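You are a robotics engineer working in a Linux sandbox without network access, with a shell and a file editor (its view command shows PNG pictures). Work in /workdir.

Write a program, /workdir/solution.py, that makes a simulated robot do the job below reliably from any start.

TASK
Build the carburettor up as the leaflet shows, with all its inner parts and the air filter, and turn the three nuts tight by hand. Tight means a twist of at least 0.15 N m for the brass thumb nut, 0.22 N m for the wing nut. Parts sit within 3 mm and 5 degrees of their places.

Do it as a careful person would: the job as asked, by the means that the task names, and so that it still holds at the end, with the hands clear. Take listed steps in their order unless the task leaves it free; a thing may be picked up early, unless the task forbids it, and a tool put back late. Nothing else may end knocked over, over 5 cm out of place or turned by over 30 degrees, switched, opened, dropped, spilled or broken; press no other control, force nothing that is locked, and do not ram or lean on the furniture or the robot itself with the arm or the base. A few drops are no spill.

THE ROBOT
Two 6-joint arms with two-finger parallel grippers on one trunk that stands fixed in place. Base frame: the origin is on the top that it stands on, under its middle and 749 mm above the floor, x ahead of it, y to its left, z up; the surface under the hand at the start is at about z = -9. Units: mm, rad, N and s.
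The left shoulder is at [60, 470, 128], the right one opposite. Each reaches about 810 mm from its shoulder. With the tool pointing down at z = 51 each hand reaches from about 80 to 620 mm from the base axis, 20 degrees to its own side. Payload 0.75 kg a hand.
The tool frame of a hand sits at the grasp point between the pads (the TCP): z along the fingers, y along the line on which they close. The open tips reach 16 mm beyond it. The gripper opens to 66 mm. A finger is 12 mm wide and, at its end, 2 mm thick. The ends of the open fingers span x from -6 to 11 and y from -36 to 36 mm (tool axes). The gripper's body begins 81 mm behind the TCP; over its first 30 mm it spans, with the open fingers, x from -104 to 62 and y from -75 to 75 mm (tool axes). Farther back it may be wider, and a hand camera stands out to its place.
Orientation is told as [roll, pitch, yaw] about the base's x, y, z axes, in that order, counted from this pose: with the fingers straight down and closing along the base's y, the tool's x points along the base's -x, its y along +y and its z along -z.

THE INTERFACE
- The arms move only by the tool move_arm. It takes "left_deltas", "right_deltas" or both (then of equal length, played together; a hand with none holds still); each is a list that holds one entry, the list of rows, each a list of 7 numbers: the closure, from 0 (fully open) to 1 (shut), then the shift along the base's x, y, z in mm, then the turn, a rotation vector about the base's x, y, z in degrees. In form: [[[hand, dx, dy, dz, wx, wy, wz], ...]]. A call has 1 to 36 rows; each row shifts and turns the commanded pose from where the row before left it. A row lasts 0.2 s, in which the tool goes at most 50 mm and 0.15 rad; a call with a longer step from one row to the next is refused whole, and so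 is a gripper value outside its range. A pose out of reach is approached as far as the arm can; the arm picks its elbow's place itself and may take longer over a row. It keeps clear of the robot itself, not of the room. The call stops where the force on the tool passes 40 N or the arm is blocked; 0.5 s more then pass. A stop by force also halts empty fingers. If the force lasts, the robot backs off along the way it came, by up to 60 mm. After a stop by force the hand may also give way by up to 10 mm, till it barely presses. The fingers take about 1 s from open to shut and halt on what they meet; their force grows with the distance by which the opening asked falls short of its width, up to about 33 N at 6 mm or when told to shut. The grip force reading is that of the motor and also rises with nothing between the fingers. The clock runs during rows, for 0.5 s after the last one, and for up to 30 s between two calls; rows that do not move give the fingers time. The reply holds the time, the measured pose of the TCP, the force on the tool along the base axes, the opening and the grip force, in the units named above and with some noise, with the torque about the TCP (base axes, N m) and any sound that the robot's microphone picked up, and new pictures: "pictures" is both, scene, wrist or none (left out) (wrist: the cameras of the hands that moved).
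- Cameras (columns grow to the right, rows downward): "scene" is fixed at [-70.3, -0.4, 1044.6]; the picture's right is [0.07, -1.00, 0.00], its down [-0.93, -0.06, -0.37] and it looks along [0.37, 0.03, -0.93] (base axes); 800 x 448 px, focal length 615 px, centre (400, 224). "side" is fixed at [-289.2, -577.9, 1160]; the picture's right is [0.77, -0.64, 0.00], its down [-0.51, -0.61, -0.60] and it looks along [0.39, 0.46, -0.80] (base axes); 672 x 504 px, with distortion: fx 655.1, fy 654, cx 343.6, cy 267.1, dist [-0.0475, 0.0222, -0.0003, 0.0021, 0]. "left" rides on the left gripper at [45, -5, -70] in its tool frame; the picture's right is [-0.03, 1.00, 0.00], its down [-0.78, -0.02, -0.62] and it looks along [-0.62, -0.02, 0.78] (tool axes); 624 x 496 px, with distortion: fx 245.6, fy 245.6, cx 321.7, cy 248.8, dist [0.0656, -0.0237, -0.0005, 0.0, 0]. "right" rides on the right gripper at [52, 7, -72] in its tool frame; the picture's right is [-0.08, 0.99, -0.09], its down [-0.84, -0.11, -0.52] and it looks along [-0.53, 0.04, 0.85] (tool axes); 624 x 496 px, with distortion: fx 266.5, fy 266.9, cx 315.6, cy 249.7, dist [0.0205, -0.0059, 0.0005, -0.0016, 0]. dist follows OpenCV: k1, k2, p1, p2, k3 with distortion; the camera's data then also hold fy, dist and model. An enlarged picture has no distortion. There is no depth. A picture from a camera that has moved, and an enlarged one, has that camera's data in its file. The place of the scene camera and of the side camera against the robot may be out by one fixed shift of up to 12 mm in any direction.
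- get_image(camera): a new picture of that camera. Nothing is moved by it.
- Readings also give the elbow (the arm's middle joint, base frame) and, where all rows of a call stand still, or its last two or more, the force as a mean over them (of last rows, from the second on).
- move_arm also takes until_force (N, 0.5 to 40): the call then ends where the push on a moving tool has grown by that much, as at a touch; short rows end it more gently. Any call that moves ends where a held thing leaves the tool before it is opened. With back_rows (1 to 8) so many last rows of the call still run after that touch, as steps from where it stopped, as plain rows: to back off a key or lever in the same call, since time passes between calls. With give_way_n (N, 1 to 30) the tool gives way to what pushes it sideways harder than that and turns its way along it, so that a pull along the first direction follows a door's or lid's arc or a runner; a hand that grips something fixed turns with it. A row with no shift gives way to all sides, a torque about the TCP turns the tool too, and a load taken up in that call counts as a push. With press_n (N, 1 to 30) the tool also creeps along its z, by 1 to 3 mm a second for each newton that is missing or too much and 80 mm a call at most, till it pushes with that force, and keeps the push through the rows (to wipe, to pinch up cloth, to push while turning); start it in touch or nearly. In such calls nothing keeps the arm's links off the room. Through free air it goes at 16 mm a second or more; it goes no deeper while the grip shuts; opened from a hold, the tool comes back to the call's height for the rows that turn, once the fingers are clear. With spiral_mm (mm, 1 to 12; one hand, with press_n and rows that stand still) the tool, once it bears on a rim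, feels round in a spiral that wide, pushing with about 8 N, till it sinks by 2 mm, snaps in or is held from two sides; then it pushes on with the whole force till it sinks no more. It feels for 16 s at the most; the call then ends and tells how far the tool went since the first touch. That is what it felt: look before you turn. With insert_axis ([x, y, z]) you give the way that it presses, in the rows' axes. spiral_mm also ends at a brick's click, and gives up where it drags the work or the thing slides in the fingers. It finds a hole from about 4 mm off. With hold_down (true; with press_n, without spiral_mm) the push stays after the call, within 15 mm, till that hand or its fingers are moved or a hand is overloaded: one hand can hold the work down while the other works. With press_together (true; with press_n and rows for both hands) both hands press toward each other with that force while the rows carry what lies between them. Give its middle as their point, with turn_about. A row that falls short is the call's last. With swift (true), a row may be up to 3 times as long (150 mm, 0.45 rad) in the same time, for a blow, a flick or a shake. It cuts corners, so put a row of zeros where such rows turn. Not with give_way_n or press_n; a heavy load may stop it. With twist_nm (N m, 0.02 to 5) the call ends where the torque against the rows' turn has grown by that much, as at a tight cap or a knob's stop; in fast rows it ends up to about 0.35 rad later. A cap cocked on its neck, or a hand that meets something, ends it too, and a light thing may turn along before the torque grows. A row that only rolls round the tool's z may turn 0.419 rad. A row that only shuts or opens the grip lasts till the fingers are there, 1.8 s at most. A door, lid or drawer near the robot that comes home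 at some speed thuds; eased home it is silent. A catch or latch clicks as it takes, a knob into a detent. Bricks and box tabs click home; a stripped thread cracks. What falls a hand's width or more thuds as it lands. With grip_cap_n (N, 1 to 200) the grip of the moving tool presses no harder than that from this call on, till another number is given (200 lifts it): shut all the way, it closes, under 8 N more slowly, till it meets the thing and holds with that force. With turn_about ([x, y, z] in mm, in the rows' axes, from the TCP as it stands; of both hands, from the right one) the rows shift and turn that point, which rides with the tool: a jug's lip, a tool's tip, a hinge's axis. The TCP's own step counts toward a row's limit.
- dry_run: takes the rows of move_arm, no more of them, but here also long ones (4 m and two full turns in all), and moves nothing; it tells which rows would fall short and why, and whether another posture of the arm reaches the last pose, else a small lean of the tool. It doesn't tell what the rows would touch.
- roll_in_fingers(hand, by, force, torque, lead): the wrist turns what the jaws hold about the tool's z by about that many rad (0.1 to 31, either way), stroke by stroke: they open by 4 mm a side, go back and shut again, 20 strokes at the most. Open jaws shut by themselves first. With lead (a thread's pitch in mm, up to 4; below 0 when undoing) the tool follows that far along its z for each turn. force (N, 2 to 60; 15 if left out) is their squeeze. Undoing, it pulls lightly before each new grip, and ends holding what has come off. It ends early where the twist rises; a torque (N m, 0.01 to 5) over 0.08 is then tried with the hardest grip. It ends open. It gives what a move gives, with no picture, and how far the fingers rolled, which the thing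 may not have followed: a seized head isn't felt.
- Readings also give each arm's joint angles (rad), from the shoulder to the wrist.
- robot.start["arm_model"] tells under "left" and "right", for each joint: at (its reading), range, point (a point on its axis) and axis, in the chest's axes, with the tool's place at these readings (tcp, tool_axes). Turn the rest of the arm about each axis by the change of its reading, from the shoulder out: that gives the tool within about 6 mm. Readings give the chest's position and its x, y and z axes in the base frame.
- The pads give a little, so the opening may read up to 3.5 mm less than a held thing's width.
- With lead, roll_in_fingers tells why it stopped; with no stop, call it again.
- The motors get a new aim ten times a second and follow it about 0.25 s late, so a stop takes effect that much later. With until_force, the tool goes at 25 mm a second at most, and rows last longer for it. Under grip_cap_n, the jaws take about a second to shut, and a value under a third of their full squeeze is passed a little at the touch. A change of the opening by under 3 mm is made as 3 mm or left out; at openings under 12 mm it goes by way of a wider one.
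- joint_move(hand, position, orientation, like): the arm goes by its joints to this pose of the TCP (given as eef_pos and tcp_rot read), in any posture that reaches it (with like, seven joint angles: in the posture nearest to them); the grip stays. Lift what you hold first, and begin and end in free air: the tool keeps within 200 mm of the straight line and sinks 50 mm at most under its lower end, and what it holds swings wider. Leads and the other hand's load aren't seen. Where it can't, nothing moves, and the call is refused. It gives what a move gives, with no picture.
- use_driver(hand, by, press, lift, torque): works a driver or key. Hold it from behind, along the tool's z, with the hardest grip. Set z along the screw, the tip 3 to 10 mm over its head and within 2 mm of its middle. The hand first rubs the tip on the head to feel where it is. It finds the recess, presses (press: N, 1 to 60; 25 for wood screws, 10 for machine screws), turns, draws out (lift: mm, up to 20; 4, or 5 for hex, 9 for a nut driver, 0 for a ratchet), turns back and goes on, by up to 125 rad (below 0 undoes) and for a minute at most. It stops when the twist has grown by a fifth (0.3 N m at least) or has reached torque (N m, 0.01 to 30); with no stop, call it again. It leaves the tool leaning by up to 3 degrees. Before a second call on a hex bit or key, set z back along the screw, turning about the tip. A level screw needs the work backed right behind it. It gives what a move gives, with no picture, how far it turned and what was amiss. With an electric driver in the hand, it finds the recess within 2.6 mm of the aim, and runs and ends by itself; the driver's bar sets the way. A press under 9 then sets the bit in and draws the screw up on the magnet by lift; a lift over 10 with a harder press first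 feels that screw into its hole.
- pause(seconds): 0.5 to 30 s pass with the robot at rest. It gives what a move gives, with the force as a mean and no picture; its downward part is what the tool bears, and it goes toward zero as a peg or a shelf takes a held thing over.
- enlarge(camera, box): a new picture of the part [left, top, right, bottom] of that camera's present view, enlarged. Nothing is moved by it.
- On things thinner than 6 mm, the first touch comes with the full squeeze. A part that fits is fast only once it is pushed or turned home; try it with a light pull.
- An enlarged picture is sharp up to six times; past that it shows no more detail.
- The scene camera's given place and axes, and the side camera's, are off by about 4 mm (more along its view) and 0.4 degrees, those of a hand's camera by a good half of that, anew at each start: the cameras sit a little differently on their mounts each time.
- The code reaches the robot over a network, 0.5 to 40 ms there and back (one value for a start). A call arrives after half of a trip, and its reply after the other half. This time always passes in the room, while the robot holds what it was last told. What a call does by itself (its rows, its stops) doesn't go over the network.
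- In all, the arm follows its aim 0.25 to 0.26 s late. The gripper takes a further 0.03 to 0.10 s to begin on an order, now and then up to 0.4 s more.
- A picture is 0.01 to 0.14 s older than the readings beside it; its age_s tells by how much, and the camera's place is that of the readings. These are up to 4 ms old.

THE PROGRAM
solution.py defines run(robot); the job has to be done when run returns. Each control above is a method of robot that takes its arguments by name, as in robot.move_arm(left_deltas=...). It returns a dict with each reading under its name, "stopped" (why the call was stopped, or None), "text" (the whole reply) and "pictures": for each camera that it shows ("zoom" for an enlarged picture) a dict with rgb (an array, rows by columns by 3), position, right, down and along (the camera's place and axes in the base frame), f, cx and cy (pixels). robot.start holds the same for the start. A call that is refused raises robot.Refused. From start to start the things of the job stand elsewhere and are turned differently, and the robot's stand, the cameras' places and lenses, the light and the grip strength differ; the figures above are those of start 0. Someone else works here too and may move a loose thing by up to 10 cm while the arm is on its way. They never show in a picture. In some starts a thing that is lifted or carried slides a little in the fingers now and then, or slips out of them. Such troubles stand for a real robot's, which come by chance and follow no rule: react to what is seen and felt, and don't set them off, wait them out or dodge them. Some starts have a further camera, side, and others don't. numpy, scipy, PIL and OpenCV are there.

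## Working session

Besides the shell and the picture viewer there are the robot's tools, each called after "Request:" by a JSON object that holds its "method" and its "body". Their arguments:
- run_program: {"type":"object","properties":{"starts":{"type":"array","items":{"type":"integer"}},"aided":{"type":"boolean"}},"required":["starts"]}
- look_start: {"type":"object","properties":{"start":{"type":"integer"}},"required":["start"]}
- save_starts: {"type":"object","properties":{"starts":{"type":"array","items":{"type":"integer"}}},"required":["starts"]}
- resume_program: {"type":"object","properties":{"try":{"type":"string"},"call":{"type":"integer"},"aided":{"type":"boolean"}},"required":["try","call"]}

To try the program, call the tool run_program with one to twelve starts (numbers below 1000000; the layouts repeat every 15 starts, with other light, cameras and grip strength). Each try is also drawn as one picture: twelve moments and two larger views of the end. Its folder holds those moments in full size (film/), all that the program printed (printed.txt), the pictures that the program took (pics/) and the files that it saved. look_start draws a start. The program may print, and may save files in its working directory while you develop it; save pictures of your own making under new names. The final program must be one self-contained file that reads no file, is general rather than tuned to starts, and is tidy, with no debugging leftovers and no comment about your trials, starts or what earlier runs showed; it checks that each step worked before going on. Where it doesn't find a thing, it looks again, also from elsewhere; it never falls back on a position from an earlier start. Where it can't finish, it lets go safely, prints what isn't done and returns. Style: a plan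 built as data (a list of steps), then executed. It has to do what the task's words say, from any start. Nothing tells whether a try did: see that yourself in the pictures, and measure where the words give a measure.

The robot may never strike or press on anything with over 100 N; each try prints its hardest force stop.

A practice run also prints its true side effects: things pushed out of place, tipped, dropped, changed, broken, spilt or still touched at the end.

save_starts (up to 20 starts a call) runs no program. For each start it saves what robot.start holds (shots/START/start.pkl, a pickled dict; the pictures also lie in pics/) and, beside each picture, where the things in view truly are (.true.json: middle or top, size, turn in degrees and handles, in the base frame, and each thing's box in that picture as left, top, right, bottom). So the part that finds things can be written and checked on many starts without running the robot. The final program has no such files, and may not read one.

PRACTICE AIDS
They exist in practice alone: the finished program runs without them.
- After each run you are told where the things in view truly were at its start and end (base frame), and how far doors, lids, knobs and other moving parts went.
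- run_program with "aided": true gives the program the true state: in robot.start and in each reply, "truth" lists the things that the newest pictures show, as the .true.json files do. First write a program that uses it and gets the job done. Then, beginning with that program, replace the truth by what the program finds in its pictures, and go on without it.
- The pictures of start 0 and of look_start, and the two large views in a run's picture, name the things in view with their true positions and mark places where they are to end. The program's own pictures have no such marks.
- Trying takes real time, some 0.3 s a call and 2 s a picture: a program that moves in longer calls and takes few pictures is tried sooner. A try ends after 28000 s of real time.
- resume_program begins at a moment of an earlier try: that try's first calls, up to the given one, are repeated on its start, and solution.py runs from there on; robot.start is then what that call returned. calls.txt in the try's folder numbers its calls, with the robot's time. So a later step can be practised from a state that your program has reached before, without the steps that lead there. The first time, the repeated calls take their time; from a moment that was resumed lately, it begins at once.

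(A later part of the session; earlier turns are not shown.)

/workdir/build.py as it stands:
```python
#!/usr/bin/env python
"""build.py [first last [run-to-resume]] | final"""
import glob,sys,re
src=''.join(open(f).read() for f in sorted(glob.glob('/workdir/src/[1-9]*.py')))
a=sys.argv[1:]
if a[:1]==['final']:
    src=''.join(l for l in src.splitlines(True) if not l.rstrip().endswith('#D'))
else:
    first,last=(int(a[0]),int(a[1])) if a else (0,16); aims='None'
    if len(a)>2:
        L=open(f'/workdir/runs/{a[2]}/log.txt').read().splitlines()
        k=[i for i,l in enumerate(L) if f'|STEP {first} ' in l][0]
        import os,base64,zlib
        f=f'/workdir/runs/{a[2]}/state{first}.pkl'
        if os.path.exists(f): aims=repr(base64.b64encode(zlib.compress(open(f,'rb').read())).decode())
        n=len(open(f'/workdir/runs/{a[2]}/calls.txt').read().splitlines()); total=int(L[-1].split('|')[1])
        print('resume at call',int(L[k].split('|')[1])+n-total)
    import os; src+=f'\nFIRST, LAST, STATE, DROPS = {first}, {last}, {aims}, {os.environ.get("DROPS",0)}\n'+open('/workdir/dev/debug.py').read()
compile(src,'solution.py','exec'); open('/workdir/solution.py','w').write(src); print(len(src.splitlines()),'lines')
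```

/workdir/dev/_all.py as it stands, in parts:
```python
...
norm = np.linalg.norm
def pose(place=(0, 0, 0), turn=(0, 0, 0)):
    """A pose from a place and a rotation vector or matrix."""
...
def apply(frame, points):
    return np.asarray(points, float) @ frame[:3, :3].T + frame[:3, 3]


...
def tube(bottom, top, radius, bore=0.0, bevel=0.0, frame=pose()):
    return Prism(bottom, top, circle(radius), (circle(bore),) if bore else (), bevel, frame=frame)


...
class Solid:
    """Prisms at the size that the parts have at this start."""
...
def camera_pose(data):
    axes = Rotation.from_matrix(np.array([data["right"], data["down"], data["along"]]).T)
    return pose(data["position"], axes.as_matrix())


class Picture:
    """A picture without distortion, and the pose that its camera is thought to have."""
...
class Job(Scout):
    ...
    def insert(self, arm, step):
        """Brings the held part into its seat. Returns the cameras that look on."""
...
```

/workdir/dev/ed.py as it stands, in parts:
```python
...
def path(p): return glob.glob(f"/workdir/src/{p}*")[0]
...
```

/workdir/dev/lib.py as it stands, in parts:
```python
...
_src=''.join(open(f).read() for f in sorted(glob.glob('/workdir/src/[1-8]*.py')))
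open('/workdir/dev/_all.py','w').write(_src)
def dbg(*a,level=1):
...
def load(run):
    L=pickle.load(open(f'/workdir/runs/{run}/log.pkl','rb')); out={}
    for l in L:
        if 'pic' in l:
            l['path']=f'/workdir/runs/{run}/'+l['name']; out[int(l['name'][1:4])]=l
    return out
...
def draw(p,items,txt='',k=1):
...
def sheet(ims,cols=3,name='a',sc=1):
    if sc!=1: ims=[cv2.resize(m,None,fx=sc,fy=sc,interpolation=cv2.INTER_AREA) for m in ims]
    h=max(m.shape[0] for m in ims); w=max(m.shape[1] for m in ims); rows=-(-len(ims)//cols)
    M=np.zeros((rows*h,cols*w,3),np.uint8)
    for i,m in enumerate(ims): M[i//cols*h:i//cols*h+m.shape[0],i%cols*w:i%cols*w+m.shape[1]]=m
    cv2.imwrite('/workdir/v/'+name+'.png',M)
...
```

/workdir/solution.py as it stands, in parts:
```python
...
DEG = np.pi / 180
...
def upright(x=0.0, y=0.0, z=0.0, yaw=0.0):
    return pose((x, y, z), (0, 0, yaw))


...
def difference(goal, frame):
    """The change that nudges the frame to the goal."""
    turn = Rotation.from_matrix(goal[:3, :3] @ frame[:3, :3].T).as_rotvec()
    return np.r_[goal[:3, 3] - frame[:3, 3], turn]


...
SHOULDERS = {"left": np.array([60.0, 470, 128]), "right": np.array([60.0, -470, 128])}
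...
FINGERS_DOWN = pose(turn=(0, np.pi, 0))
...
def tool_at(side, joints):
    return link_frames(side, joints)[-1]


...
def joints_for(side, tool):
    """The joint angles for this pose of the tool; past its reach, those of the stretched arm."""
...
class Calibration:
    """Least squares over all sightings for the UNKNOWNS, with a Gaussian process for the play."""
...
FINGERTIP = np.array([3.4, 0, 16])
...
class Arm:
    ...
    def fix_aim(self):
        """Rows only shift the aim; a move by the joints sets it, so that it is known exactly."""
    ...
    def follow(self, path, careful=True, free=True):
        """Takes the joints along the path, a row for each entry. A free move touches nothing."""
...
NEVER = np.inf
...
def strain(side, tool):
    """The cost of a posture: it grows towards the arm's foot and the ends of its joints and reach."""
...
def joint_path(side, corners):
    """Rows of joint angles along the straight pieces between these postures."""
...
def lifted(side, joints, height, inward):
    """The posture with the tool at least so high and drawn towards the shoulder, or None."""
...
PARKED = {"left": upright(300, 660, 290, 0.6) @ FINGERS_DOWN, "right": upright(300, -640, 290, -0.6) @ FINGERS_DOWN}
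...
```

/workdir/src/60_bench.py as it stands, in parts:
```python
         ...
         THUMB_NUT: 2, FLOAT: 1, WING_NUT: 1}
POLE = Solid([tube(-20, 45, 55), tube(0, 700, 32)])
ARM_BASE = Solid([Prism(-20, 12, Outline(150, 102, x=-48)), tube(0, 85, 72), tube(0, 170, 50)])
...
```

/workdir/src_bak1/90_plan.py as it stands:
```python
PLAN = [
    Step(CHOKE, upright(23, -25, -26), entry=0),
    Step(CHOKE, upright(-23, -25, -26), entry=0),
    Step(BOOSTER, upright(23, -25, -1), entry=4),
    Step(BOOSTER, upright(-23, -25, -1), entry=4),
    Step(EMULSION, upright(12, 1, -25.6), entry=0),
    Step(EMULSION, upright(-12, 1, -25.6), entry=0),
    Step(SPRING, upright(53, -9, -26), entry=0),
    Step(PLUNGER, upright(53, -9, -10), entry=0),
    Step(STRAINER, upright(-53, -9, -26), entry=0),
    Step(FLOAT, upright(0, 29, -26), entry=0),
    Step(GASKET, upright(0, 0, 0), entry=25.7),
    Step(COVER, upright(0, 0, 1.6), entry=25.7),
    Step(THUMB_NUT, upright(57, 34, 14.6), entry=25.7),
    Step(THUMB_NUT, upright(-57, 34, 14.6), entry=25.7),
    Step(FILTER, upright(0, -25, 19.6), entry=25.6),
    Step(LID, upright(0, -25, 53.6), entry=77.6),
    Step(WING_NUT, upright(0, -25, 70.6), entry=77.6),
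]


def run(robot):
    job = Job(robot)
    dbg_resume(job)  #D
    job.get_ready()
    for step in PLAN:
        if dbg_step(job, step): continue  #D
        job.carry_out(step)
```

```bash
cd /workdir && cat src/20_shapes.py | sed -n 60,230p; cat sh.py
```

```text
        return np.linalg.inv(self.frame)

    @cached_property
    def rims(self):
        """Per edge sample: place, direction, and the normals of the two faces that meet there."""
        b, root = self.bevel, 0.5 ** 0.5
        corners = [(b, 0, (0, 1), (root, root)), (0, b, (root, root), (1, 0))]
        rows = []
        for shape in (self.outline, *self.holes):
            points, normals = shape.samples()
            normals = normals if shape is self.outline else -normals
            along = at_height(normals[:, ::-1] * (-1, 1), 0)
            ends = (self.top, 1), (self.bottom, -1)
            for z, up in ends[:1] if self.blind and shape is not self.outline else ends:
                for inset, drop, *faces in corners if b else [(0, 0, (0, 1), (1, 0))]:
                    faces = [at_height(normals * out, rise * up) for out, rise in faces]
                    rows.append([at_height(points - normals * inset, z - up * drop), along, *faces])
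        return np.concatenate(rows, axis=1)

    @cached_property
    def core(self):
        """Points spread through the material."""
        shape, half = self.outline, (self.top - self.bottom) / 2
        points = lattice((shape.half_x, shape.half_x / 12), (shape.half_y, shape.half_y / 12),
                         (half, 0.6 * half + 0.01)) + (shape.x, shape.y, self.bottom + half)
        depth = self.depth(points)
        points = points[depth > min(2.0, 0.6 * depth.max())]
        count = int(3 + (shape.half_x * shape.half_y) ** 0.5)
        return apply(self.frame, points[spread_over(len(points), count)])

    def depth(self, points):
        """How far the points lie inside the material, seen along the prism."""
        depth = -self.outline.distance(points)
        for hole in self.holes:
            depth = np.minimum(depth, hole.distance(points))
        return depth

    def distance(self, points):
        points = apply(self.local, points)
        beyond = np.maximum(points[:, 2] - self.top, self.bottom - points[:, 2])
        return corner_distance(-self.depth(points), beyond)

    def edges(self, eye):
        """The edge samples that face the eye: places, directions and which are silhouette."""
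        eye = apply(self.local, eye)
        points, along, first, second = self.rims
        facing = sum(((eye - points) * face).sum(1) > 0 for face in (first, second))
        points, along, outer = points[facing > 0], along[facing > 0], facing[facing > 0] == 1
        shape = self.outline
        to_eye = eye[:2] - (shape.x, shape.y)
        if shape.corner == shape.half_x < norm(to_eye) and self.top - self.bottom > 4:
            heights = np.arange(self.bottom + self.bevel + 0.7, self.top - self.bevel, 1.2)
            for side in -1, 1:
                angle = np.arctan2(*to_eye[::-1]) + side * np.arccos(shape.corner / norm(to_eye))
                foot = shape.x + shape.corner * np.cos(angle), shape.y + shape.corner * np.sin(angle)
                points = np.r_[points, [(*foot, z) for z in heights]]
                along = np.r_[along, [(0, 0, 1)] * len(heights)]
                outer = np.r_[outer, [True] * len(heights)]
        return apply(self.frame, points), along @ self.frame[:3, :3].T, outer

    def hides(self, points, eye, margin):
        """Which points the prism, grown by the margin, hides from the eye."""
        points, shape = apply(self.local, points), self.outline
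        rays = unit(apply(self.local, eye) - points)
        margin -= 0.05 + 0.55 * self.bevel
        rise = np.where(np.abs(rays[:, 2]) < 1e-6, 1e-6, rays[:, 2])
        ends = (np.array([[self.bottom - margin], [self.top + margin]]) - points[:, 2]) / rise
        flat = np.maximum(norm(rays[:, :2], axis=1), 1e-6)
        middle = (((shape.x, shape.y) - points[:, :2]) * rays[:, :2]).sum(1) / flat ** 2
        half = (np.hypot(shape.half_x, shape.half_y) - 0.41 * shape.corner + margin) / flat
        first = np.maximum(np.maximum(ends.min(0), middle - half), 0)
        last = np.minimum(ends.max(0), middle + half)
        hidden = first < last
        steps = np.linspace(first[hidden], last[hidden], 7)[..., None]
        hidden[hidden] = (self.depth(points[hidden] + steps * rays[hidden]) > -margin).any(0)
        return hidden


def tube(bottom, top, radius, bore=0.0, bevel=0.0, frame=pose()):
    return Prism(bottom, top, circle(radius), (circle(bore),) if bore else (), bevel, frame=frame)


def moved(prisms, frame):
    return [replace(prism, frame=frame @ prism.frame) for prism in prisms]


@dataclass
class Solid:
    """Prisms at the size that the parts have at this start."""
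    prisms: list
    scale: float = 1.0

    @cached_property
    def skin(self):
        points = np.concatenate([apply(prism.frame, prism.rims[0]) for prism in self.prisms])
        return points[spread_over(len(points), 200)] * self.scale

    @cached_property
    def core(self):
        return np.concatenate([prism.core for prism in self.prisms]) * self.scale

    @cached_property
    def middle(self):
        return (self.skin.min(0) + self.skin.max(0)) / 2

    @cached_property
    def radius(self):
        return norm(self.skin - self.middle, axis=1).max()

    def distance(self, frame, points):
        """How far each point is from the solid; exact up to 40 mm."""
        points = apply(inverse(frame), points)
        out = norm(points - self.middle, axis=1) - self.radius
        near = out < 40
        if near.any():
            local = points[near] / self.scale
            out[near] = self.scale * np.min([prism.distance(local) for prism in self.prisms], axis=0)
        return out

    def eye(self, frame, picture):
        return apply(inverse(frame), picture.eye) / self.scale

    def hides(self, frame, picture, points, margin=0.0):
        local, eye = apply(inverse(frame), points) / self.scale, self.eye(frame, picture)
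        return np.any([prism.hides(local, eye, margin) for prism in self.prisms], axis=0)

    def edges(self, frame, picture):
        """The edge samples in view, in the base frame: places, directions and weights."""
        found = [prism.edges(self.eye(frame, picture)) for prism in self.prisms]
        points, along, outer = map(np.concatenate, zip(*found))
        points = apply(frame, points * self.scale)
        seen = ~self.hides(frame, picture, points)
        return points[seen], along[seen] @ frame[:3, :3].T, np.where(outer[seen], 1.0, 0.5)


@dataclass
class Hand:
    """The gripper in the tool's frame, opened this far."""
    gap: float

    # Sections through a finger: z, x from and to, y from and to (outwards from the gap).
    SECTIONS = [(16, -1.7, 8.45, 0, 1.3), (-20, -10.1, 18.55, 1.3, 8.4),
                (-40, -15, 24.2, 2, 17), (-52, -18, 27.5, 2.4, 50)]
    # Points that fill the camera and the gripper's body.
    CAMERA = lattice((24, 12), (34, 17), (22, 22)) + (60, 0, -78)
    BODY = lattice((83, 83 / 3), (75, 25), (40, 40)) + (-21, 0, -121)

    @cached_property
    def fingers(self):
        """The corners, by finger and section."""
        corners = np.array([[(far, inner, z), (near, inner, z), (near, outer, z), (far, outer, z)]
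                            for z, far, near, inner, outer in self.SECTIONS]) + (0, self.gap / 2, 0)
        return np.array([corners, corners * (1, -1, 1)])

    @cached_property
    def finger_skin(self):
        rings = np.concatenate([self.fingers, (self.fingers + np.roll(self.fingers, 1, 2)) / 2], 2)
        lower = np.linspace(rings[:, 0], rings[:, 1], 10)
        return np.r_[lower.reshape(-1, 3), rings[:, 2:].reshape(-1, 3)]

    def edges(self, frame, picture):
        ends = [(finger[0, 0], finger[0, 1]) for finger in self.fingers]
        ends += [(finger[0, k], finger[1, k]) for finger in self.fingers for k in range(3)]
        points = np.concatenate([np.linspace(*line, 22)[1:-1] for line in ends])
        along = np.repeat([unit(last - first) for first, last in ends], 20, axis=0)
        return apply(frame, points), along @ frame[:3, :3].T, np.ones(len(points))


import sys,cv2,numpy as np
# sh.py run scale cols n1 n2 ...   (n may be run:n)
run,sc,cols=sys.argv[1],float(sys.argv[2]),int(sys.argv[3]); ims=[]
for a in sys.argv[4:]:
    r=run
    if ':' in a: r,a=a.split(':')
    for n in (range(int(a.split('-')[0]),int(a.split('-')[1])+1) if '-' in a else [int(a)]):
        m=cv2.imread(f'/workdir/runs/{r}/d{n:03d}.jpg')
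        if m is not None: k=sc*624/m.shape[1]; ims.append(cv2.resize(m,None,fx=k,fy=k,interpolation=cv2.INTER_AREA))
h=max(m.shape[0] for m in ims); w=max(m.shape[1] for m in ims); M=np.zeros((-(-len(ims)//cols)*h,cols*w,3),np.uint8)
for i,m in enumerate(ims): M[i//cols*h:i//cols*h+m.shape[0],i%cols*w:i%cols*w+m.shape[1]]=m
cv2.imwrite('/workdir/v/a.png',M)
```

```bash
cd /workdir && python sh.py 025_start14 1.3 2 14 15
```

```text
(no output)
```

View /workdir/v/a.png

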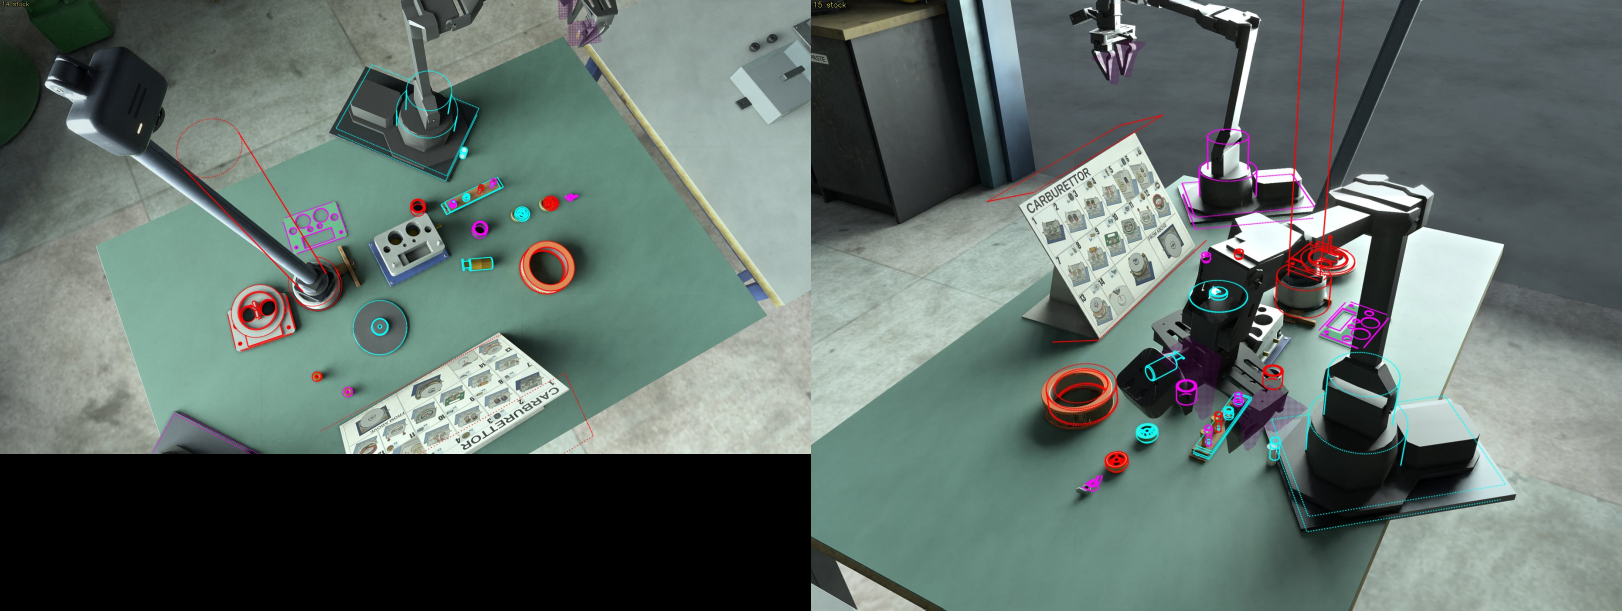

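```bash
cd /workdir && cat > dev/t50.py <<'E'
from lib import *
ims=[]
for s in range(15):
    st=pickle.load(open(f'/workdir/shots/{s}/start.pkl','rb'))
    print(s,{c:np.round(st['pictures'][c]['position']) for c in ('scene','side') if c in st['pictures']})
    c='side' if 'side' in st['pictures'] else 'scene'
    if norm(st['pictures']['scene']['position'][:2])>250: c='scene'
    d=st['pictures'][c]; p=Picture(d,camera_pose(d))
    m=draw(p,[(POLE,pose())],f'{s} {c}'); ims.append(cv2.resize(m,(380,int(380*m.shape[0]/m.shape[1])),interpolation=cv2.INTER_AREA))
sheet(ims,5)
E
python dev/t50.py
```

```text
0 {'scene': array([ -70.,   -0., 1045.]), 'side': array([-289., -578., 1160.])}
1 {'scene': array([-180.,  195., 1113.]), 'side': array([-574., -346.,  673.])}
2 {'scene': array([-188.,  134., 1108.]), 'side': array([-367., -682., 1167.])}
3 {'scene': array([-142., -632.,  734.]), 'side': array([ 907., -520.,  648.])}
4 {'scene': array([ 390.,   64., 1126.]), 'side': array([ -91., -462.,  943.])}
5 {'scene': array([ -55., -147., 1081.]), 'side': array([815.,  28., 928.])}
6 {'scene': array([ 111.,   10., 1053.]), 'side': array([860.,  59., 834.])}
7 {'scene': array([  36.,    7., 1119.]), 'side': array([-111., -679., 1216.])}
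8 {'scene': array([ -41., -123., 1098.]), 'side': array([-285., -967.,  869.])}
9 {'scene': array([  32., -137., 1104.]), 'side': array([ -69., -648.,  800.])}
10 {'scene': array([  67.,   38., 1157.]), 'side': array([-136., -514.,  917.])}
11 {'scene': array([  -8., -110., 1065.]), 'side': array([1202.,  -53., 1037.])}
12 {'scene': array([ -34.,   94., 1095.]), 'side': array([-272., -625.,  680.])}
13 {'scene': array([  77., -116., 1074.]), 'side': array([-184., -759., 1134.])}
14 {'scene': array([ 289., -137., 1164.]), 'side': array([ 419., 1242.,  831.])}
```

View /workdir/v/a.png

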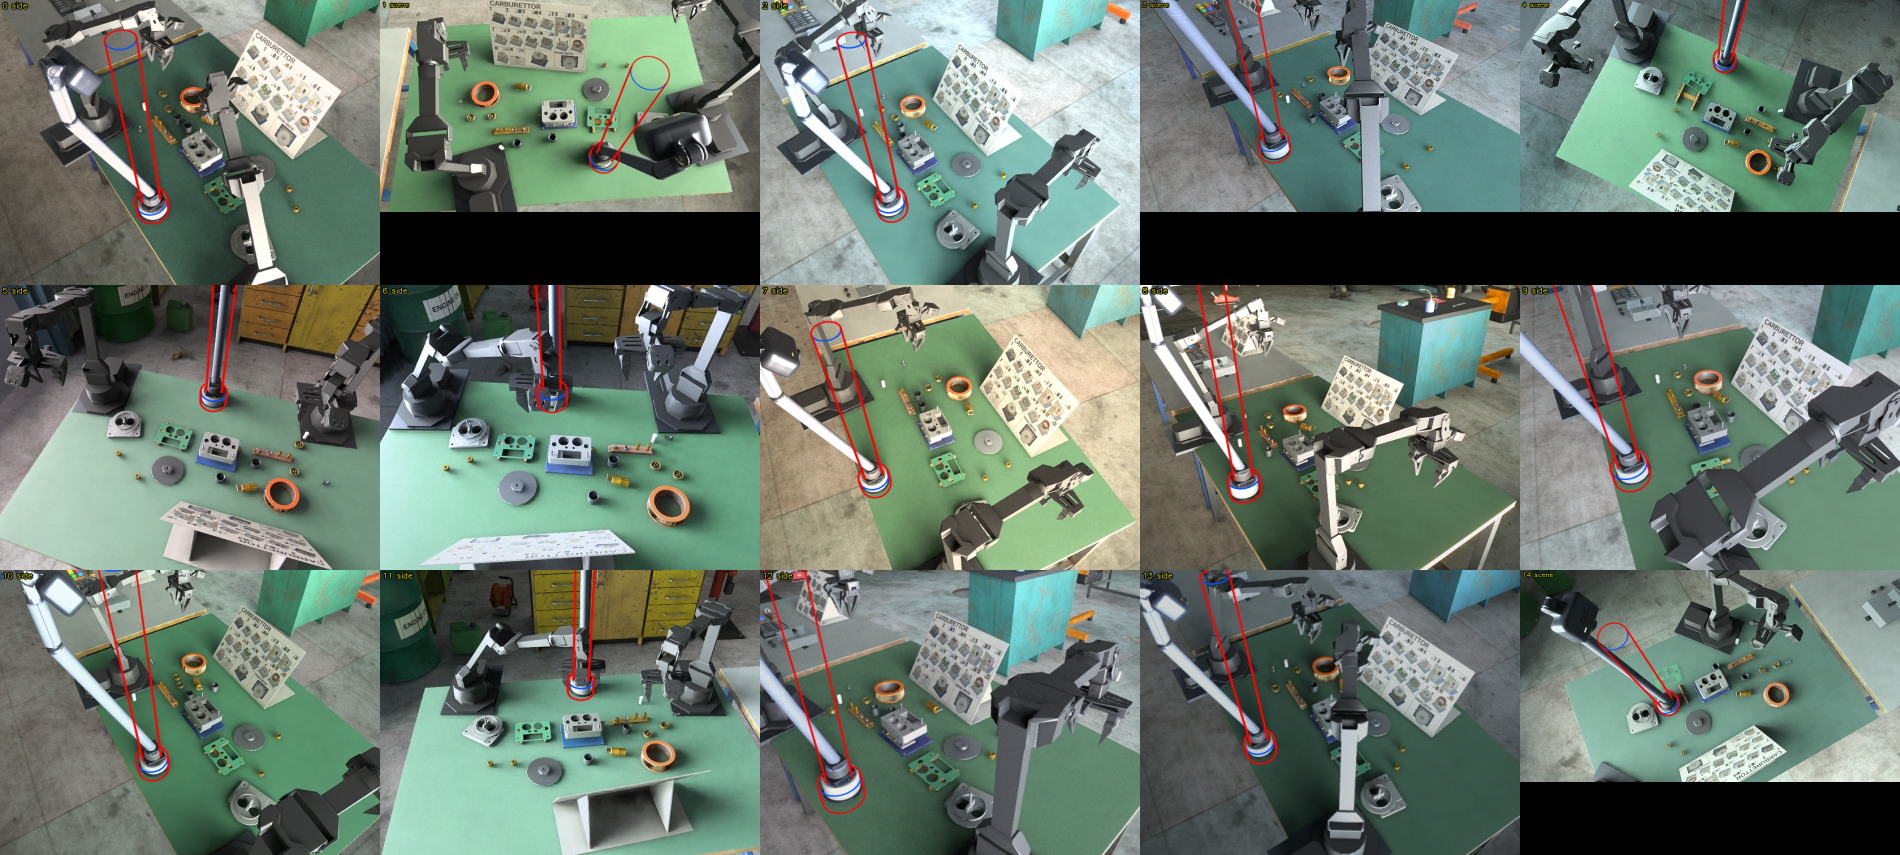

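```bash
cd /workdir && cat > dev/t50.py <<'E'
from lib import *
def hit(s,c,u,v):
    st=pickle.load(open(f'/workdir/shots/{s}/start.pkl','rb')); d=st['pictures'][c]; f=camera_pose(d); k=d['rgb'].shape[1]/380
    r=f[:3,:3]@np.array([(u*k-d['cx'])/d['f'],(v*k-d['cy'])/d['f'],1]); return f[:3,3]-r*f[1,3]/r[1]
print(hit(8,'side',22,87),hit(8,'side',103,183),hit(0,'side',63,121),hit(0,'side',150,193),hit(7,'side',21,112),hit(7,'side',112,183))
P=Solid([tube(-20, 45, 55), tube(0,75,32), tube(0, 520, 24, frame=pose((0,0,60),(0,-0.41,0)))])
ims=[]
for s,c in ((8,'side'),(12,'side'),(14,'scene')):
    st=pickle.load(open(f'/workdir/shots/{s}/start.pkl','rb'))
    d=st['pictures'][c]; p=Picture(d,camera_pose(d))
    ims.append(draw(p,[(P,pose())],f'{s} {c}')[:,:420])
sheet(ims,5)
E
python dev/t50.py
```

```text
[-167.95    0.    492.06] [ 3.73 -0.   89.39] [-167.74    0.    574.24] [ 1.49  0.   93.95] [-147.29    0.    569.92] [  3.47   0.   100.72]
```

View /workdir/v/a.png

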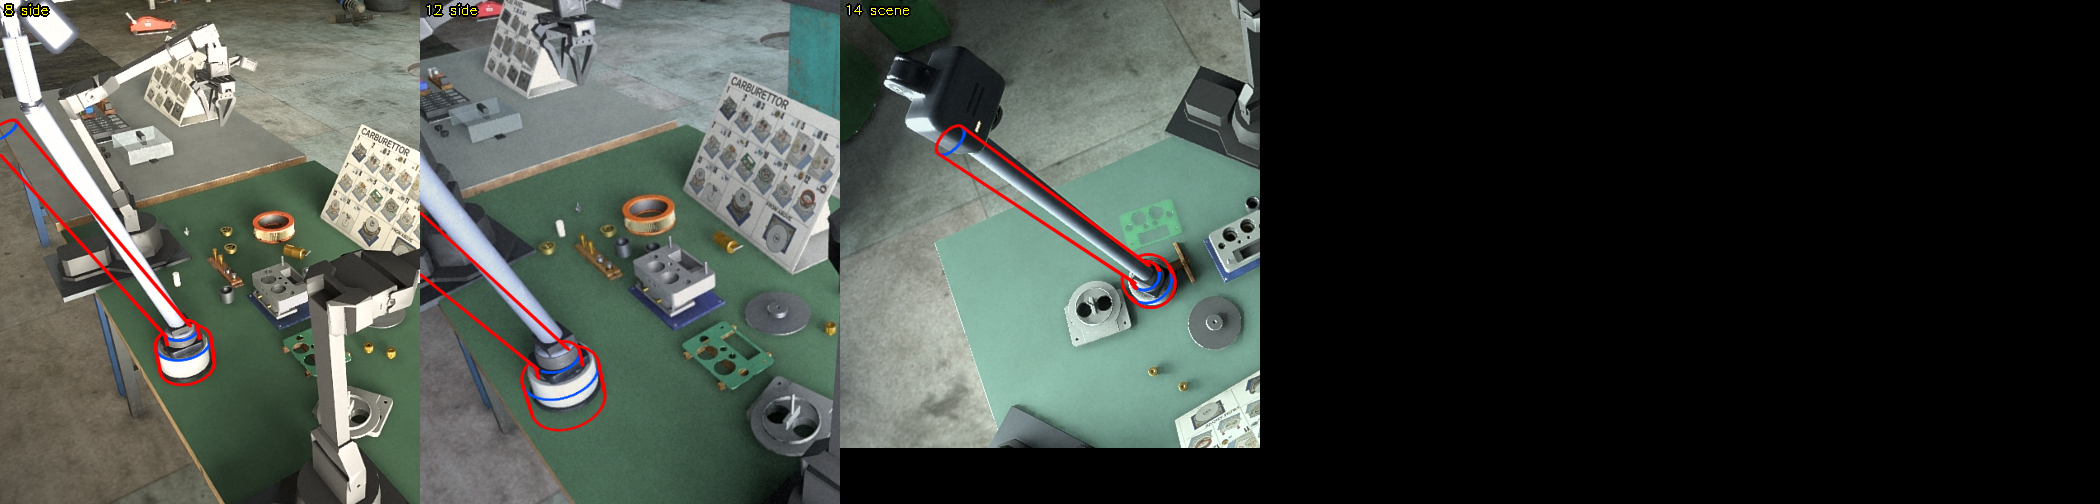

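```bash
cd /workdir && python - <<'E'
import sys; sys.path.insert(0,'/workdir/dev'); from ed import *
sub('60',"POLE = Solid([tube(-20, 45, 55), tube(0, 700, 32)])","POLE = Solid([tube(-20, 60, 52), tube(0, 105, 33), tube(0, 500, 26, frame=pose((0, 0, 95), (0, -0.33, 0)))])")
E
W=420 ./lg 025_start14 3 8 8 | cut -c1-420; cat exp.py | head -50; ls runs/024_start0; python - <<'E'
import json,glob,numpy as np
for s in sorted(map(int,__import__('os').listdir('/workdir/shots'))):
    f=glob.glob(f'/workdir/shots/{s}/pics/*scene.true.json')[0]; d=json.load(open(f))
    L=d if isinstance(d,list) else d.get('things')
    if s==0: print(str(L[0])[:300])
    r=[]
    for t in L:
        p=t.get('middle') or t.get('top')
        if p: r.append((round(min(np.hypot(p[0]-60,p[1]-470),np.hypot(p[0]-60,p[1]+470))),t['name'][:12]))
    print(s,sorted(r)[:2],end=' | ')
E
```

```text
498|STEP 8 fuel strainer t=983 cpu=793
498|  plan fuel strainer 2.78 left [-0.27 -0.03 0.88 0. 1.34 -0.01] tilt 35.92
498|  travel left [186.69 435.32 91.79] spare 10.71 rows 13
499|    reply l F [1.5, 0.5, 2.7] T [0.02, 0.09, 0.03] gap 45.00 0.10
499|    TEXT None ['stops so far: 1, the hardest at 40 N']
499|   follow l 13 miss [-2.56 0.94 -1.92] q [ -0.87 0.34 -10.6 0.2 5.61 3.04] way [-1. 1. 1. -1. -1. -1.] aim [-0.33 0.31 -0.71 0.46 -0.37 -3.31]
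500|  pic 107 inspect fuel strainer 0.79 [-6.24 2.85 -2.57 0.28 0.31 0.53]
501|    reply l F [1.2, -1.1, 4.7] T [0.04, 0.2, 0.04] gap 45.00 0.00
501|    TEXT None ["left hand out of reach, approached as far as the arm can: row 5 (row 5: the arm would meet the robot's body; short by 5.0 mm and 0.0 rad)", 'stops so far: 1, the hardest at 40 N']
501|MISHAP the left arm did not get there (out of reach)
501|  plan fuel strainer 8.28 left [-0.26 0.21 0.78 0. 1.49 -0.01] tilt 52.29
501|  travel left [182.39 437.67 85.38] spare 13.26 rows 5
502|    reply l F [-4.4, 1.4, -1.5] T [-0.08, -0.22, -0.03] gap 45.30 0.90
502|    TEXT None ["left hand out of reach, approached as far as the arm can: row 2 (row 2: the arm would meet the robot's body; short by 3.0 mm and 0.07 rad)", 'stops so far: 1, the hardest at 40 N']
502|MISHAP the left arm did not get there (out of reach)
502|  plan fuel strainer 10.28 left [-0.26 -0.16 0.97 0. 1.25 -0.01] tilt 28.29
502|  travel left [179.32 438.43 90.76] spare 10.83 rows 4
503|    reply l F [6.3, -2.4, -1.7] T [-0.07, -0.18, -0.05] gap 45.00 0.10
503|    TEXT None ['stops so far: 1, the hardest at 40 N']
503|   follow l 4 miss [1.68 0.45 0.17] q [ -3.16 -14.71 9.24 -2.62 -6.44 -8.62] way [ 1. -1. 1. -1. 1. 1.] aim [0. 0. 0. 0. 0. 0.]
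504|  pic 108 inspect fuel strainer 0.81 [-0.43 0.08 -1.16 0.1 -0.06 -0.18]
505|    reply l F [1.1, 0.6, 3.9] T [0.05, 0.15, -0.01] gap 45.00 0.10
505|    TEXT None ["left hand out of reach, approached as far as the arm can: row 4 (row 4: the arm would meet the robot's body; short by 4.0 mm and 0.0 rad)", 'stops so far: 1, the hardest at 40 N']
505|MISHAP the left arm did not get there (out of reach)
505|FAILED
505|  travel left [300. 660. 290.] spare 0.52 rows 13
506|    reply l F [-5.7, -4.5, -6.6] T [0.16, -0.15, 0.01] gap 45.00 0.20
506|    TEXT None ['stops so far: 1, the hardest at 40 N']
506|   follow l 13 miss [-3.98 0.77 -4.36] q [ -8.93 9.36 -24.77 -0.47 12.61 -14.77] way [ 1. 1. -1. -1. 1. 1.] aim [0. 0. 0. 0. 0. 0.]
#!/usr/bin/env python
"""exp.py file [step run]"""
import sys,subprocess
subprocess.run(['/workdir/build.py']+([sys.argv[2],'16',sys.argv[3]] if len(sys.argv)>2 else []))
s=open('/workdir/solution.py').read(); k=s.index('\nFIRST, LAST, STATE')
s=s[:k]+open(sys.argv[1]).read()+s[k:]
compile(s,'solution.py','exec'); open('/workdir/solution.py','w').write(s)
calls.txt
dry.pkl
film
film.png
pics
printed.txt
solution.py
{'name': 'brass emulsion tube', 'centre': [250.0, 320.0, 13.0], 'size': [12.0, 12.0, 37.0], 'yaw': -96.0, 'tilt': 0, 'foot_top_z': [-5.0, 31.0], 'box': [225, 252, 236, 263]}
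0 [] | 1 [] | 2 [] | 3 [] | 4 [] | 5 [] | 6 [] | 7 [] | 8 [] | 9 [] | 10 [] | 11 [] | 12 [] | 13 [] | 14 [] | 15 [] | 16 [] | 17 [] | 18 [] | 19 [] | 20 [] | 21 [] | 22 [] | 23 [] | 24 [] | 25 [] | 26 [] | 27 [] | 28 [] | 29 [] | 31 [] | 34 [] | 39 [] | 44 [] | 59 [] | 
```

```bash
cd /workdir && python - <<'E'
import json,glob,numpy as np,os
for s in sorted(map(int,os.listdir('/workdir/shots')),key=lambda s:(s%15,s)):
    T={}
    for f in glob.glob(f'/workdir/shots/{s}/pics/*.true.json'):
        d=json.load(open(f)); L=d if isinstance(d,list) else d.get('things')
        for t in L: T[t['name'],tuple(t['centre'])]=t
    r=[(round(min(np.hypot(p[0]-60,p[1]-470),np.hypot(p[0]-60,p[1]+470))),n[:12]) for n,p in T]
    if s==0: print([(n,t['yaw']) for (n,p),t in T.items()])
    print(s%15,s,sorted(r)[:2],end=' | ')
E
echo; tail -32 runs/024_start0/solution.py | cut -c1-200
```

```text
[('brass emulsion tube', -96.0), ('brass emulsion tube', -96.0), ('pump spring', -96.0), ('pump plunger', -96.0), ('fuel strainer', -95.0), ('grey choke tube', -94.0), ('grey choke tube', -100.0), ('booster venturi', -91.0), ('booster venturi', -94.0), ('brass float', -69.0), ('green gasket', -96.0), ('top cover', -118.0), ('filter element', -109.0), ('filter lid', -79.0), ('brass thumb nut', -90.0), ('brass thumb nut', -124.0)]
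0 0 [(187, 'top cover'), (204, 'fuel straine')] | 0 15 [(187, 'top cover'), (204, 'fuel straine')] | 1 1 [(130, 'fuel straine'), (183, 'grey choke t')] | 1 16 [(130, 'fuel straine'), (183, 'grey choke t')] | 1 31 [(130, 'fuel straine'), (183, 'grey choke t')] | 2 2 [(161, 'fuel straine'), (195, 'brass emulsi')] | 2 17 [(161, 'fuel straine'), (195, 'brass emulsi')] | 3 3 [(187, 'top cover'), (202, 'booster vent')] | 3 18 [(187, 'top cover'), (202, 'booster vent')] | 4 4 [(158, 'fuel straine'), (211, 'top cover')] | 4 19 [(158, 'fuel straine'), (211, 'top cover')] | 4 34 [(158, 'fuel straine'), (211, 'top cover')] | 5 5 [(128, 'fuel straine'), (176, 'booster vent')] | 5 20 [(128, 'fuel straine'), (176, 'booster vent')] | 6 6 [(193, 'fuel straine'), (221, 'top cover')] | 6 21 [(193, 'fuel straine'), (221, 'top cover')] | 7 7 [(184, 'fuel straine'), (227, 'top cover')] | 7 22 [(184, 'fuel straine'), (227, 'top cover')] | 8 8 [(200, 'fuel straine'), (215, 'top cover')] | 8 23 [(200, 'fuel straine'), (215, 'top cover')] | 9 9 [(197, 'top cover'), (204, 'fuel straine')] | 9 24 [(197, 'top cover'), (204, 'fuel straine')] | 9 39 [(197, 'top cover'), (204, 'fuel straine')] | 10 10 [(143, 'fuel straine'), (177, 'brass emulsi')] | 10 25 [(143, 'fuel straine'), (177, 'brass emulsi')] | 11 11 [(209, 'top cover'), (229, 'booster vent')] | 11 26 [(209, 'top cover'), (229, 'booster vent')] | 12 12 [(177, 'booster vent'), (200, 'top cover')] | 12 27 [(177, 'booster vent'), (200, 'top cover')] | 13 13 [(196, 'top cover'), (273, 'fuel straine')] | 13 28 [(196, 'top cover'), (273, 'fuel straine')] | 14 14 [(119, 'fuel straine'), (211, 'pump spring')] | 14 29 [(119, 'fuel straine'), (211, 'pump spring')] | 14 44 [(119, 'fuel straine'), (211, 'pump spring')] | 14 59 [(119, 'fuel straine'), (211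, 'pump spring')] | 
        raise Mishap(f"the {kind.name} is nowhere to be seen")



def run(robot):
    import pickle
    rng = np.random.default_rng(int(robot.start["left_eef_pos"][0] * 10))
    cal = Calibration(robot.start); out = []
    arms = {s: Arm(robot, s, cal) for s in SHOULDERS}
    for arm in arms.values():
        arm.follow(joint_path(arm.side, [arm.joints, lifted(arm.side, arm.joints, 290, 0), joints_for(arm.side, PARKED[arm.side])]), careful=False)
        arm.fix_aim()
    while len(out) < 260:
        side = ("left", "right")[len(out) % 2]; arm = arms[side]; s = 1 if side == "left" else -1
        h = s * rng.uniform(-1.9, 0.3); yaw = rng.uniform(-2.8, 2.8); z = rng.choice([8, 20, 40, 80, 130, 200, 280])
        a = rng.uniform(0, 6.28); t = rng.choice([0, 0, 0.3, 0.6])
        R = upright(yaw=h) @ pose(turn=(t * np.cos(a), t * np.sin(a), 0)) @ upright(yaw=yaw) @ FINGERS_DOWN
        rs = np.linspace(290, 60, 24) if len(out) % 10 < 8 else np.linspace(250, 480, 24)
        if rs[0] == 250: h = s * rng.uniform(-1.7, -1.35)
        tools = [pose(np.r_[SHOULDERS[side][:2] + r * np.array([np.cos(h), np.sin(h)]), z]) @ R for r in rs]
        if strain(side, tools[0]) == NEVER: continue
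        pre = [tool_at(side, q) for q in np.linspace(arm.joints, joints_for(side, tools[0]), 7)[1:-1]]
        rows, last = [], arm.aim
        for tool in pre + tools:
            d = difference(tool, last); last = tool
            rows.append([0.0, *d[:3].tolist(), *(d[3:] / DEG).tolist()])
        try: text = robot.dry_run(**{side + "_deltas": [rows]})["text"]
        except robot.Refused as e: text = "REFUSED " + str(e)
        out.append((side, pre + tools, text))
    pickle.dump(out, open("dry.pkl", "wb"))
def dbg(*a, **k): pass
dbg_reply = dbg_data = dbg
```

```bash
cd /workdir && cat > dev/e_dry.py <<'E'


def run(robot):
    import pickle, itertools
    rng = np.random.default_rng(int(robot.start["left_eef_pos"][0] * 10))
    cal = Calibration(robot.start); out = []
    arms = {s: Arm(robot, s, cal) for s in SHOULDERS}
    for arm in arms.values():
        arm.follow(joint_path(arm.side, [arm.joints, lifted(arm.side, arm.joints, 290, 0), joints_for(arm.side, PARKED[arm.side])]), careful=False)
        arm.fix_aim()
    def ask(side, tools, closure, key):
        arm = arms[side]
        pre = [tool_at(side, q) for q in np.linspace(arm.joints, joints_for(side, tools[0]), 6)[1:-1]]
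        rows, last = [], arm.aim
        for tool in pre + tools:
            d = difference(tool, last); last = tool
            rows.append([closure, *d[:3].tolist(), *(d[3:] / DEG).tolist()])
        try: text = robot.dry_run(**{side + "_deltas": [rows]})["text"]
        except robot.Refused as e: text = "REFUSED " + str(e)
        out.append((side, pre + tools, text, key))
    if abs(robot.start["left_eef_pos"][0] - 280.9) < 1:
        for t, lat, q6, z, cl, h in list(itertools.product((0, 15, 30, 45, 60, 75), (0, 30), (0, 0.5, 2.9), (10, 28, 50, 80), (0.5,), (-0.27,))) + list(itertools.product((0, 30, 60), (0,), (0, 1.5), (28,), (0, 1), (-0.27, -1.3))):
            R = upright(yaw=h) @ pose(turn=(0, t * DEG, 0)) @ pose(turn=(lat * DEG, 0, 0)) @ upright(yaw=-q6) @ FINGERS_DOWN @ pose(-FINGERTIP)
            ask("left", [pose(np.r_[SHOULDERS["left"][:2] + r * np.array([np.cos(h), np.sin(h)]), z]) @ R for r in np.linspace(204, 80, 32)], cl, (t, lat, q6, z, cl, h))
    else:
        while len(out) < 240:
            side = ("left", "right")[len(out) % 2]; s = 1 if side == "left" else -1
            if len(out) < 120:
                a = s * rng.uniform(0, 2.6); z = rng.choice([10, 30, 60, 100, 160, 240]); centre = np.zeros(2); rs = np.linspace(230, 44, 32); h = -s * 1.6
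            else:
                a = h = -s * rng.uniform(-0.3, 1.7); z = rng.choice([10, 30, 60, 100, 140]); centre = SHOULDERS[side][:2]; rs = np.linspace(235, 80, 32)
            b = rng.uniform(0, 6.28); t = rng.choice([0, 0.3, 0.6, 0.9]); yaw = rng.uniform(-2.8, 2.8)
            R = upright(yaw=h) @ pose(turn=(t * np.cos(b), t * np.sin(b), 0)) @ upright(yaw=yaw) @ FINGERS_DOWN @ pose(-FINGERTIP)
            tools = [pose(np.r_[centre + r * np.array([np.cos(a), np.sin(a)]), z]) @ R for r in rs]
            if strain(side, tools[0]) == NEVER: continue
            ask(side, tools, 0.5, None)
    pickle.dump(out, open("dry.pkl", "wb"))
def dbg(*a, **k): pass
dbg_reply = dbg_data = dbg
E
cat src/[1-7]*.py dev/e_dry.py > solution.py; python -c "import solution"
```

```text
(no output)
```

Request:
{"method": "run_program", "body": {"starts": [0,1]}}

```text
start 0: the program ran to its end; ended at 11 s after 172 calls; force stops 0; side effects: none; picture: runs/026_start0/film.png
truly, at the start (base frame, mm): brass emulsion tube middle [250.0, 320.0, 13.0], turned -96.0 degrees; brass emulsion tube middle [246.0, 284.0, 13.0], turned -96.0 degrees; pump spring middle [242.0, 246.0, 3.0], turned -96.0 degrees; pump plunger middle [239.0, 209.0, 5.0], turned -96.0 degrees; fuel strainer middle [256.0, 412.0, 9.0], turned -95.0 degrees; grey choke tube middle [326.0, 205.0, 6.0], turned -94.0 degrees; grey choke tube middle [323.0, 267.0, 6.0], turned -100.0 degrees; booster venturi middle [333.0, 342.0, -2.0], turned -91.0 degrees; booster venturi middle [368.0, 430.0, -2.0], turned -94.0 degrees; brass float middle [421.0, 176.0, 6.0], turned -69.0 degrees; green gasket middle [228.0, -121.0, 2.0], turned -96.0 degrees; top cover middle [166.0, -316.0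, 28.0], turned -118.0 degrees; filter element middle [445.0, 308.0, 10.0], turned -109.0 degrees; filter lid middle [408.0, -123.0, -1.0], turned -79.0 degrees; brass thumb nut middle [423.0, -258.0, 0.0], turned -90.0 degrees; brass thumb nut middle [378.0, -329.0, 0.0], turned -124.0 degrees
truly, at the end (base frame, mm): brass emulsion tube middle [250.0, 320.0, 13.0], turned -96.0 degrees; brass emulsion tube middle [246.0, 284.0, 13.0], turned -96.0 degrees; pump spring middle [242.0, 246.0, 3.0], turned -96.0 degrees; pump plunger middle [239.0, 209.0, 5.0], turned -96.0 degrees; fuel strainer middle [256.0, 412.0, 9.0], turned -95.0 degrees; grey choke tube middle [326.0, 205.0, 6.0], turned -94.0 degrees; grey choke tube middle [323.0, 267.0, 6.0], turned -100.0 degrees; booster venturi middle [333.0, 342.0, -2.0], turned -91.0 degrees; booster venturi middle [368.0, 430.0, -2.0], turned -94.0 degrees; brass float middle [421.0, 176.0, 6.0], turned -69.0 degrees; green gasket middle [228.0, -121.0, 2.0], turned -96.0 degrees; top cover middle [166.0, -316.0, 28.0], turned -118.0 degrees; filter element middle [445.0, 308.0, 10.0], turned -109.0 degrees; filter lid middle [408.0, -123.0, -1.0], turned -79.0 degrees; brass thumb nut middle [423.0, -258.0, 0.0], turned -90.0 degrees; brass thumb nut middle [378.0, -329.0, 0.0], turned -124.0 degrees

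start 1: the program ran to its end; ended at 12 s after 244 calls; force stops 0; side effects: none; picture: runs/026_start1/film.png
truly, at the start (base frame, mm): brass emulsion tube middle [216.0, 371.0, 14.0], turned -103.0 degrees; brass emulsion tube middle [208.0, 338.0, 14.0], turned -103.0 degrees; pump spring middle [200.0, 304.0, 4.0], turned -103.0 degrees; pump plunger middle [192.0, 270.0, 7.0], turned -103.0 degrees; fuel strainer middle [140.0, 368.0, 10.0], turned -88.0 degrees; grey choke tube middle [122.0, 164.0, 7.0], turned -102.0 degrees; grey choke tube middle [140.0, 305.0, 7.0], turned -79.0 degrees; booster venturi middle [287.0, 381.0, 0.0], turned -105.0 degrees; booster venturi middle [306.0, 466.0, 0.0], turned -92.0 degrees; brass float middle [380.0, 223.0, 8.0], turned -119.0 degrees; green gasket middle [150.0, -63.0, 5.0], turned -111.0 degrees; top cover middle [50.0, -249.0, 29.0], turned -110.0 degrees; filter element middle [389.0, 387.0, 11.0], turned -94.0 degrees; filter lid middle [281.0, -81.0, 1.0], turned -108.0 degrees; brass thumb nut middle [384.0, -154.0, 2.0], turned -142.0 degrees; brass thumb nut middle [352.0, -250.0, 2.0], turned -86.0 degrees
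truly, at the end (base frame, mm): brass emulsion tube middle [216.0, 371.0, 14.0], turned -103.0 degrees; brass emulsion tube middle [208.0, 338.0, 14.0], turned -103.0 degrees; pump spring middle [200.0, 304.0, 4.0], turned -103.0 degrees; pump plunger middle [192.0, 270.0, 7.0], turned -103.0 degrees; fuel strainer middle [140.0, 368.0, 10.0], turned -88.0 degrees; grey choke tube middle [122.0, 164.0, 7.0], turned -102.0 degrees; grey choke tube middle [140.0, 305.0, 7.0], turned -79.0 degrees; booster venturi middle [287.0, 381.0, 0.0], turned -105.0 degrees; booster venturi middle [306.0, 466.0, 0.0], turned -92.0 degrees; brass float middle [380.0, 223.0, 8.0], turned -119.0 degrees; green gasket middle [150.0, -63.0, 5.0], turned -111.0 degrees; top cover middle [50.0, -249.0, 29.0], turned -110.0 degrees; filter element middle [389.0, 387.0, 11.0], turned -94.0 degrees; filter lid middle [281.0, -81.0, 1.0], turned -108.0 degrees; brass thumb nut middle [384.0, -154.0, 2.0], turned -142.0 degrees; brass thumb nut middle [352.0, -250.0, 2.0], turned -86.0 degrees
```

```bash
cd /workdir && cat > dev/t51.py <<'E'
from lib import *
def first_bad(text):
    m=[(int(a),b) for a,b in re.findall(r'rows? (\d+)[^:()]*: ([^;)\n]*)',text)]
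    return min(m) if m else (None,'')
if __name__=='__main__':
    D=pickle.load(open('/workdir/runs/026_start0/dry.pkl','rb'))
    print(D[30][2][:500]); T={}
    for side,tools,text,key in D:
        k,why=first_bad(text)
        r=norm((apply(tools[k-2],FINGERTIP)-SHOULDERS[side])[:2]) if k and k>5 else (0 if k is None else 999)
        t,lat,q6,z,cl,h=key; T.setdefault((lat,q6,cl,h,z),[]).append('%3d%s'%(r,'' if 'body' in why else '*'))
    for k in sorted(T): print(k,' '.join(T[k]))
E
python dev/t51.py
```

```text
left hand would fall short: row 23, 24, 25, 26, 27, 28, 29, 30, 31, 32, 33, 34, 35, 36 (row 23: the arm would meet the robot's body; short by 5.0 mm and 0.0 rad; no clear posture reaches the last pose from here)
(0, 0, 0, -1.3, 28) 123 111 111
(0, 0, 0, -0.27, 28) 128 116 116
(0, 0, 0.5, -0.27, 10) 136 116 112 104  96   0*
(0, 0, 0.5, -0.27, 28) 128 119 116 116 116 116
(0, 0, 0.5, -0.27, 50) 124 119 119 116 116 116
(0, 0, 0.5, -0.27, 80) 119 119 119 116 116 116
(0, 0, 1, -1.3, 28) 123 111 111
(0, 0, 1, -0.27, 28) 128 116 116
(0, 0.5, 0.5, -0.27, 10) 160 144 132 124 119 119
(0, 0.5, 0.5, -0.27, 28) 152 136 132 132 124 119
(0, 0.5, 0.5, -0.27, 50) 144 136 132 132 124 119
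(0, 0.5, 0.5, -0.27, 80) 136 132 119  96 100 100
(0, 1.5, 0, -1.3, 28) 164 131 120
(0, 1.5, 0, -0.27, 28) 172 144 132
(0, 1.5, 1, -1.3, 28) 164 131 120
(0, 1.5, 1, -0.27, 28) 172 144 132
(0, 2.9, 0.5, -0.27, 10) 152 128 116 108 100  96
(0, 2.9, 0.5, -0.27, 28) 144 124 116 116 112 108
(0, 2.9, 0.5, -0.27, 50) 132 119 116 116 112 112
(0, 2.9, 0.5, -0.27, 80) 119 119 116 112 112 112
(30, 0, 0.5, -0.27, 10) 156 112 108 100  91   0*
(30, 0, 0.5, -0.27, 28) 124 119 119 119 119 124
(30, 0, 0.5, -0.27, 50) 119 124 128 132 132 132
(30, 0, 0.5, -0.27, 80) 119 124 128 132 132 132
(30, 0.5, 0.5, -0.27, 10) 144 136 132 128 128 128
(30, 0.5, 0.5, -0.27, 28) 144 140 140 140 140 136
(30, 0.5, 0.5, -0.27, 50) 144 140 140 140 140 136
(30, 0.5, 0.5, -0.27, 80) 140 140 140 140 136 100
(30, 2.9, 0.5, -0.27, 10) 152 132 112 100  91  88
(30, 2.9, 0.5, -0.27, 28) 144 124 112 112 108 108
(30, 2.9, 0.5, -0.27, 50) 128 116 119 124 128 132
(30, 2.9, 0.5, -0.27, 80) 116 116 119 124 128 132
```

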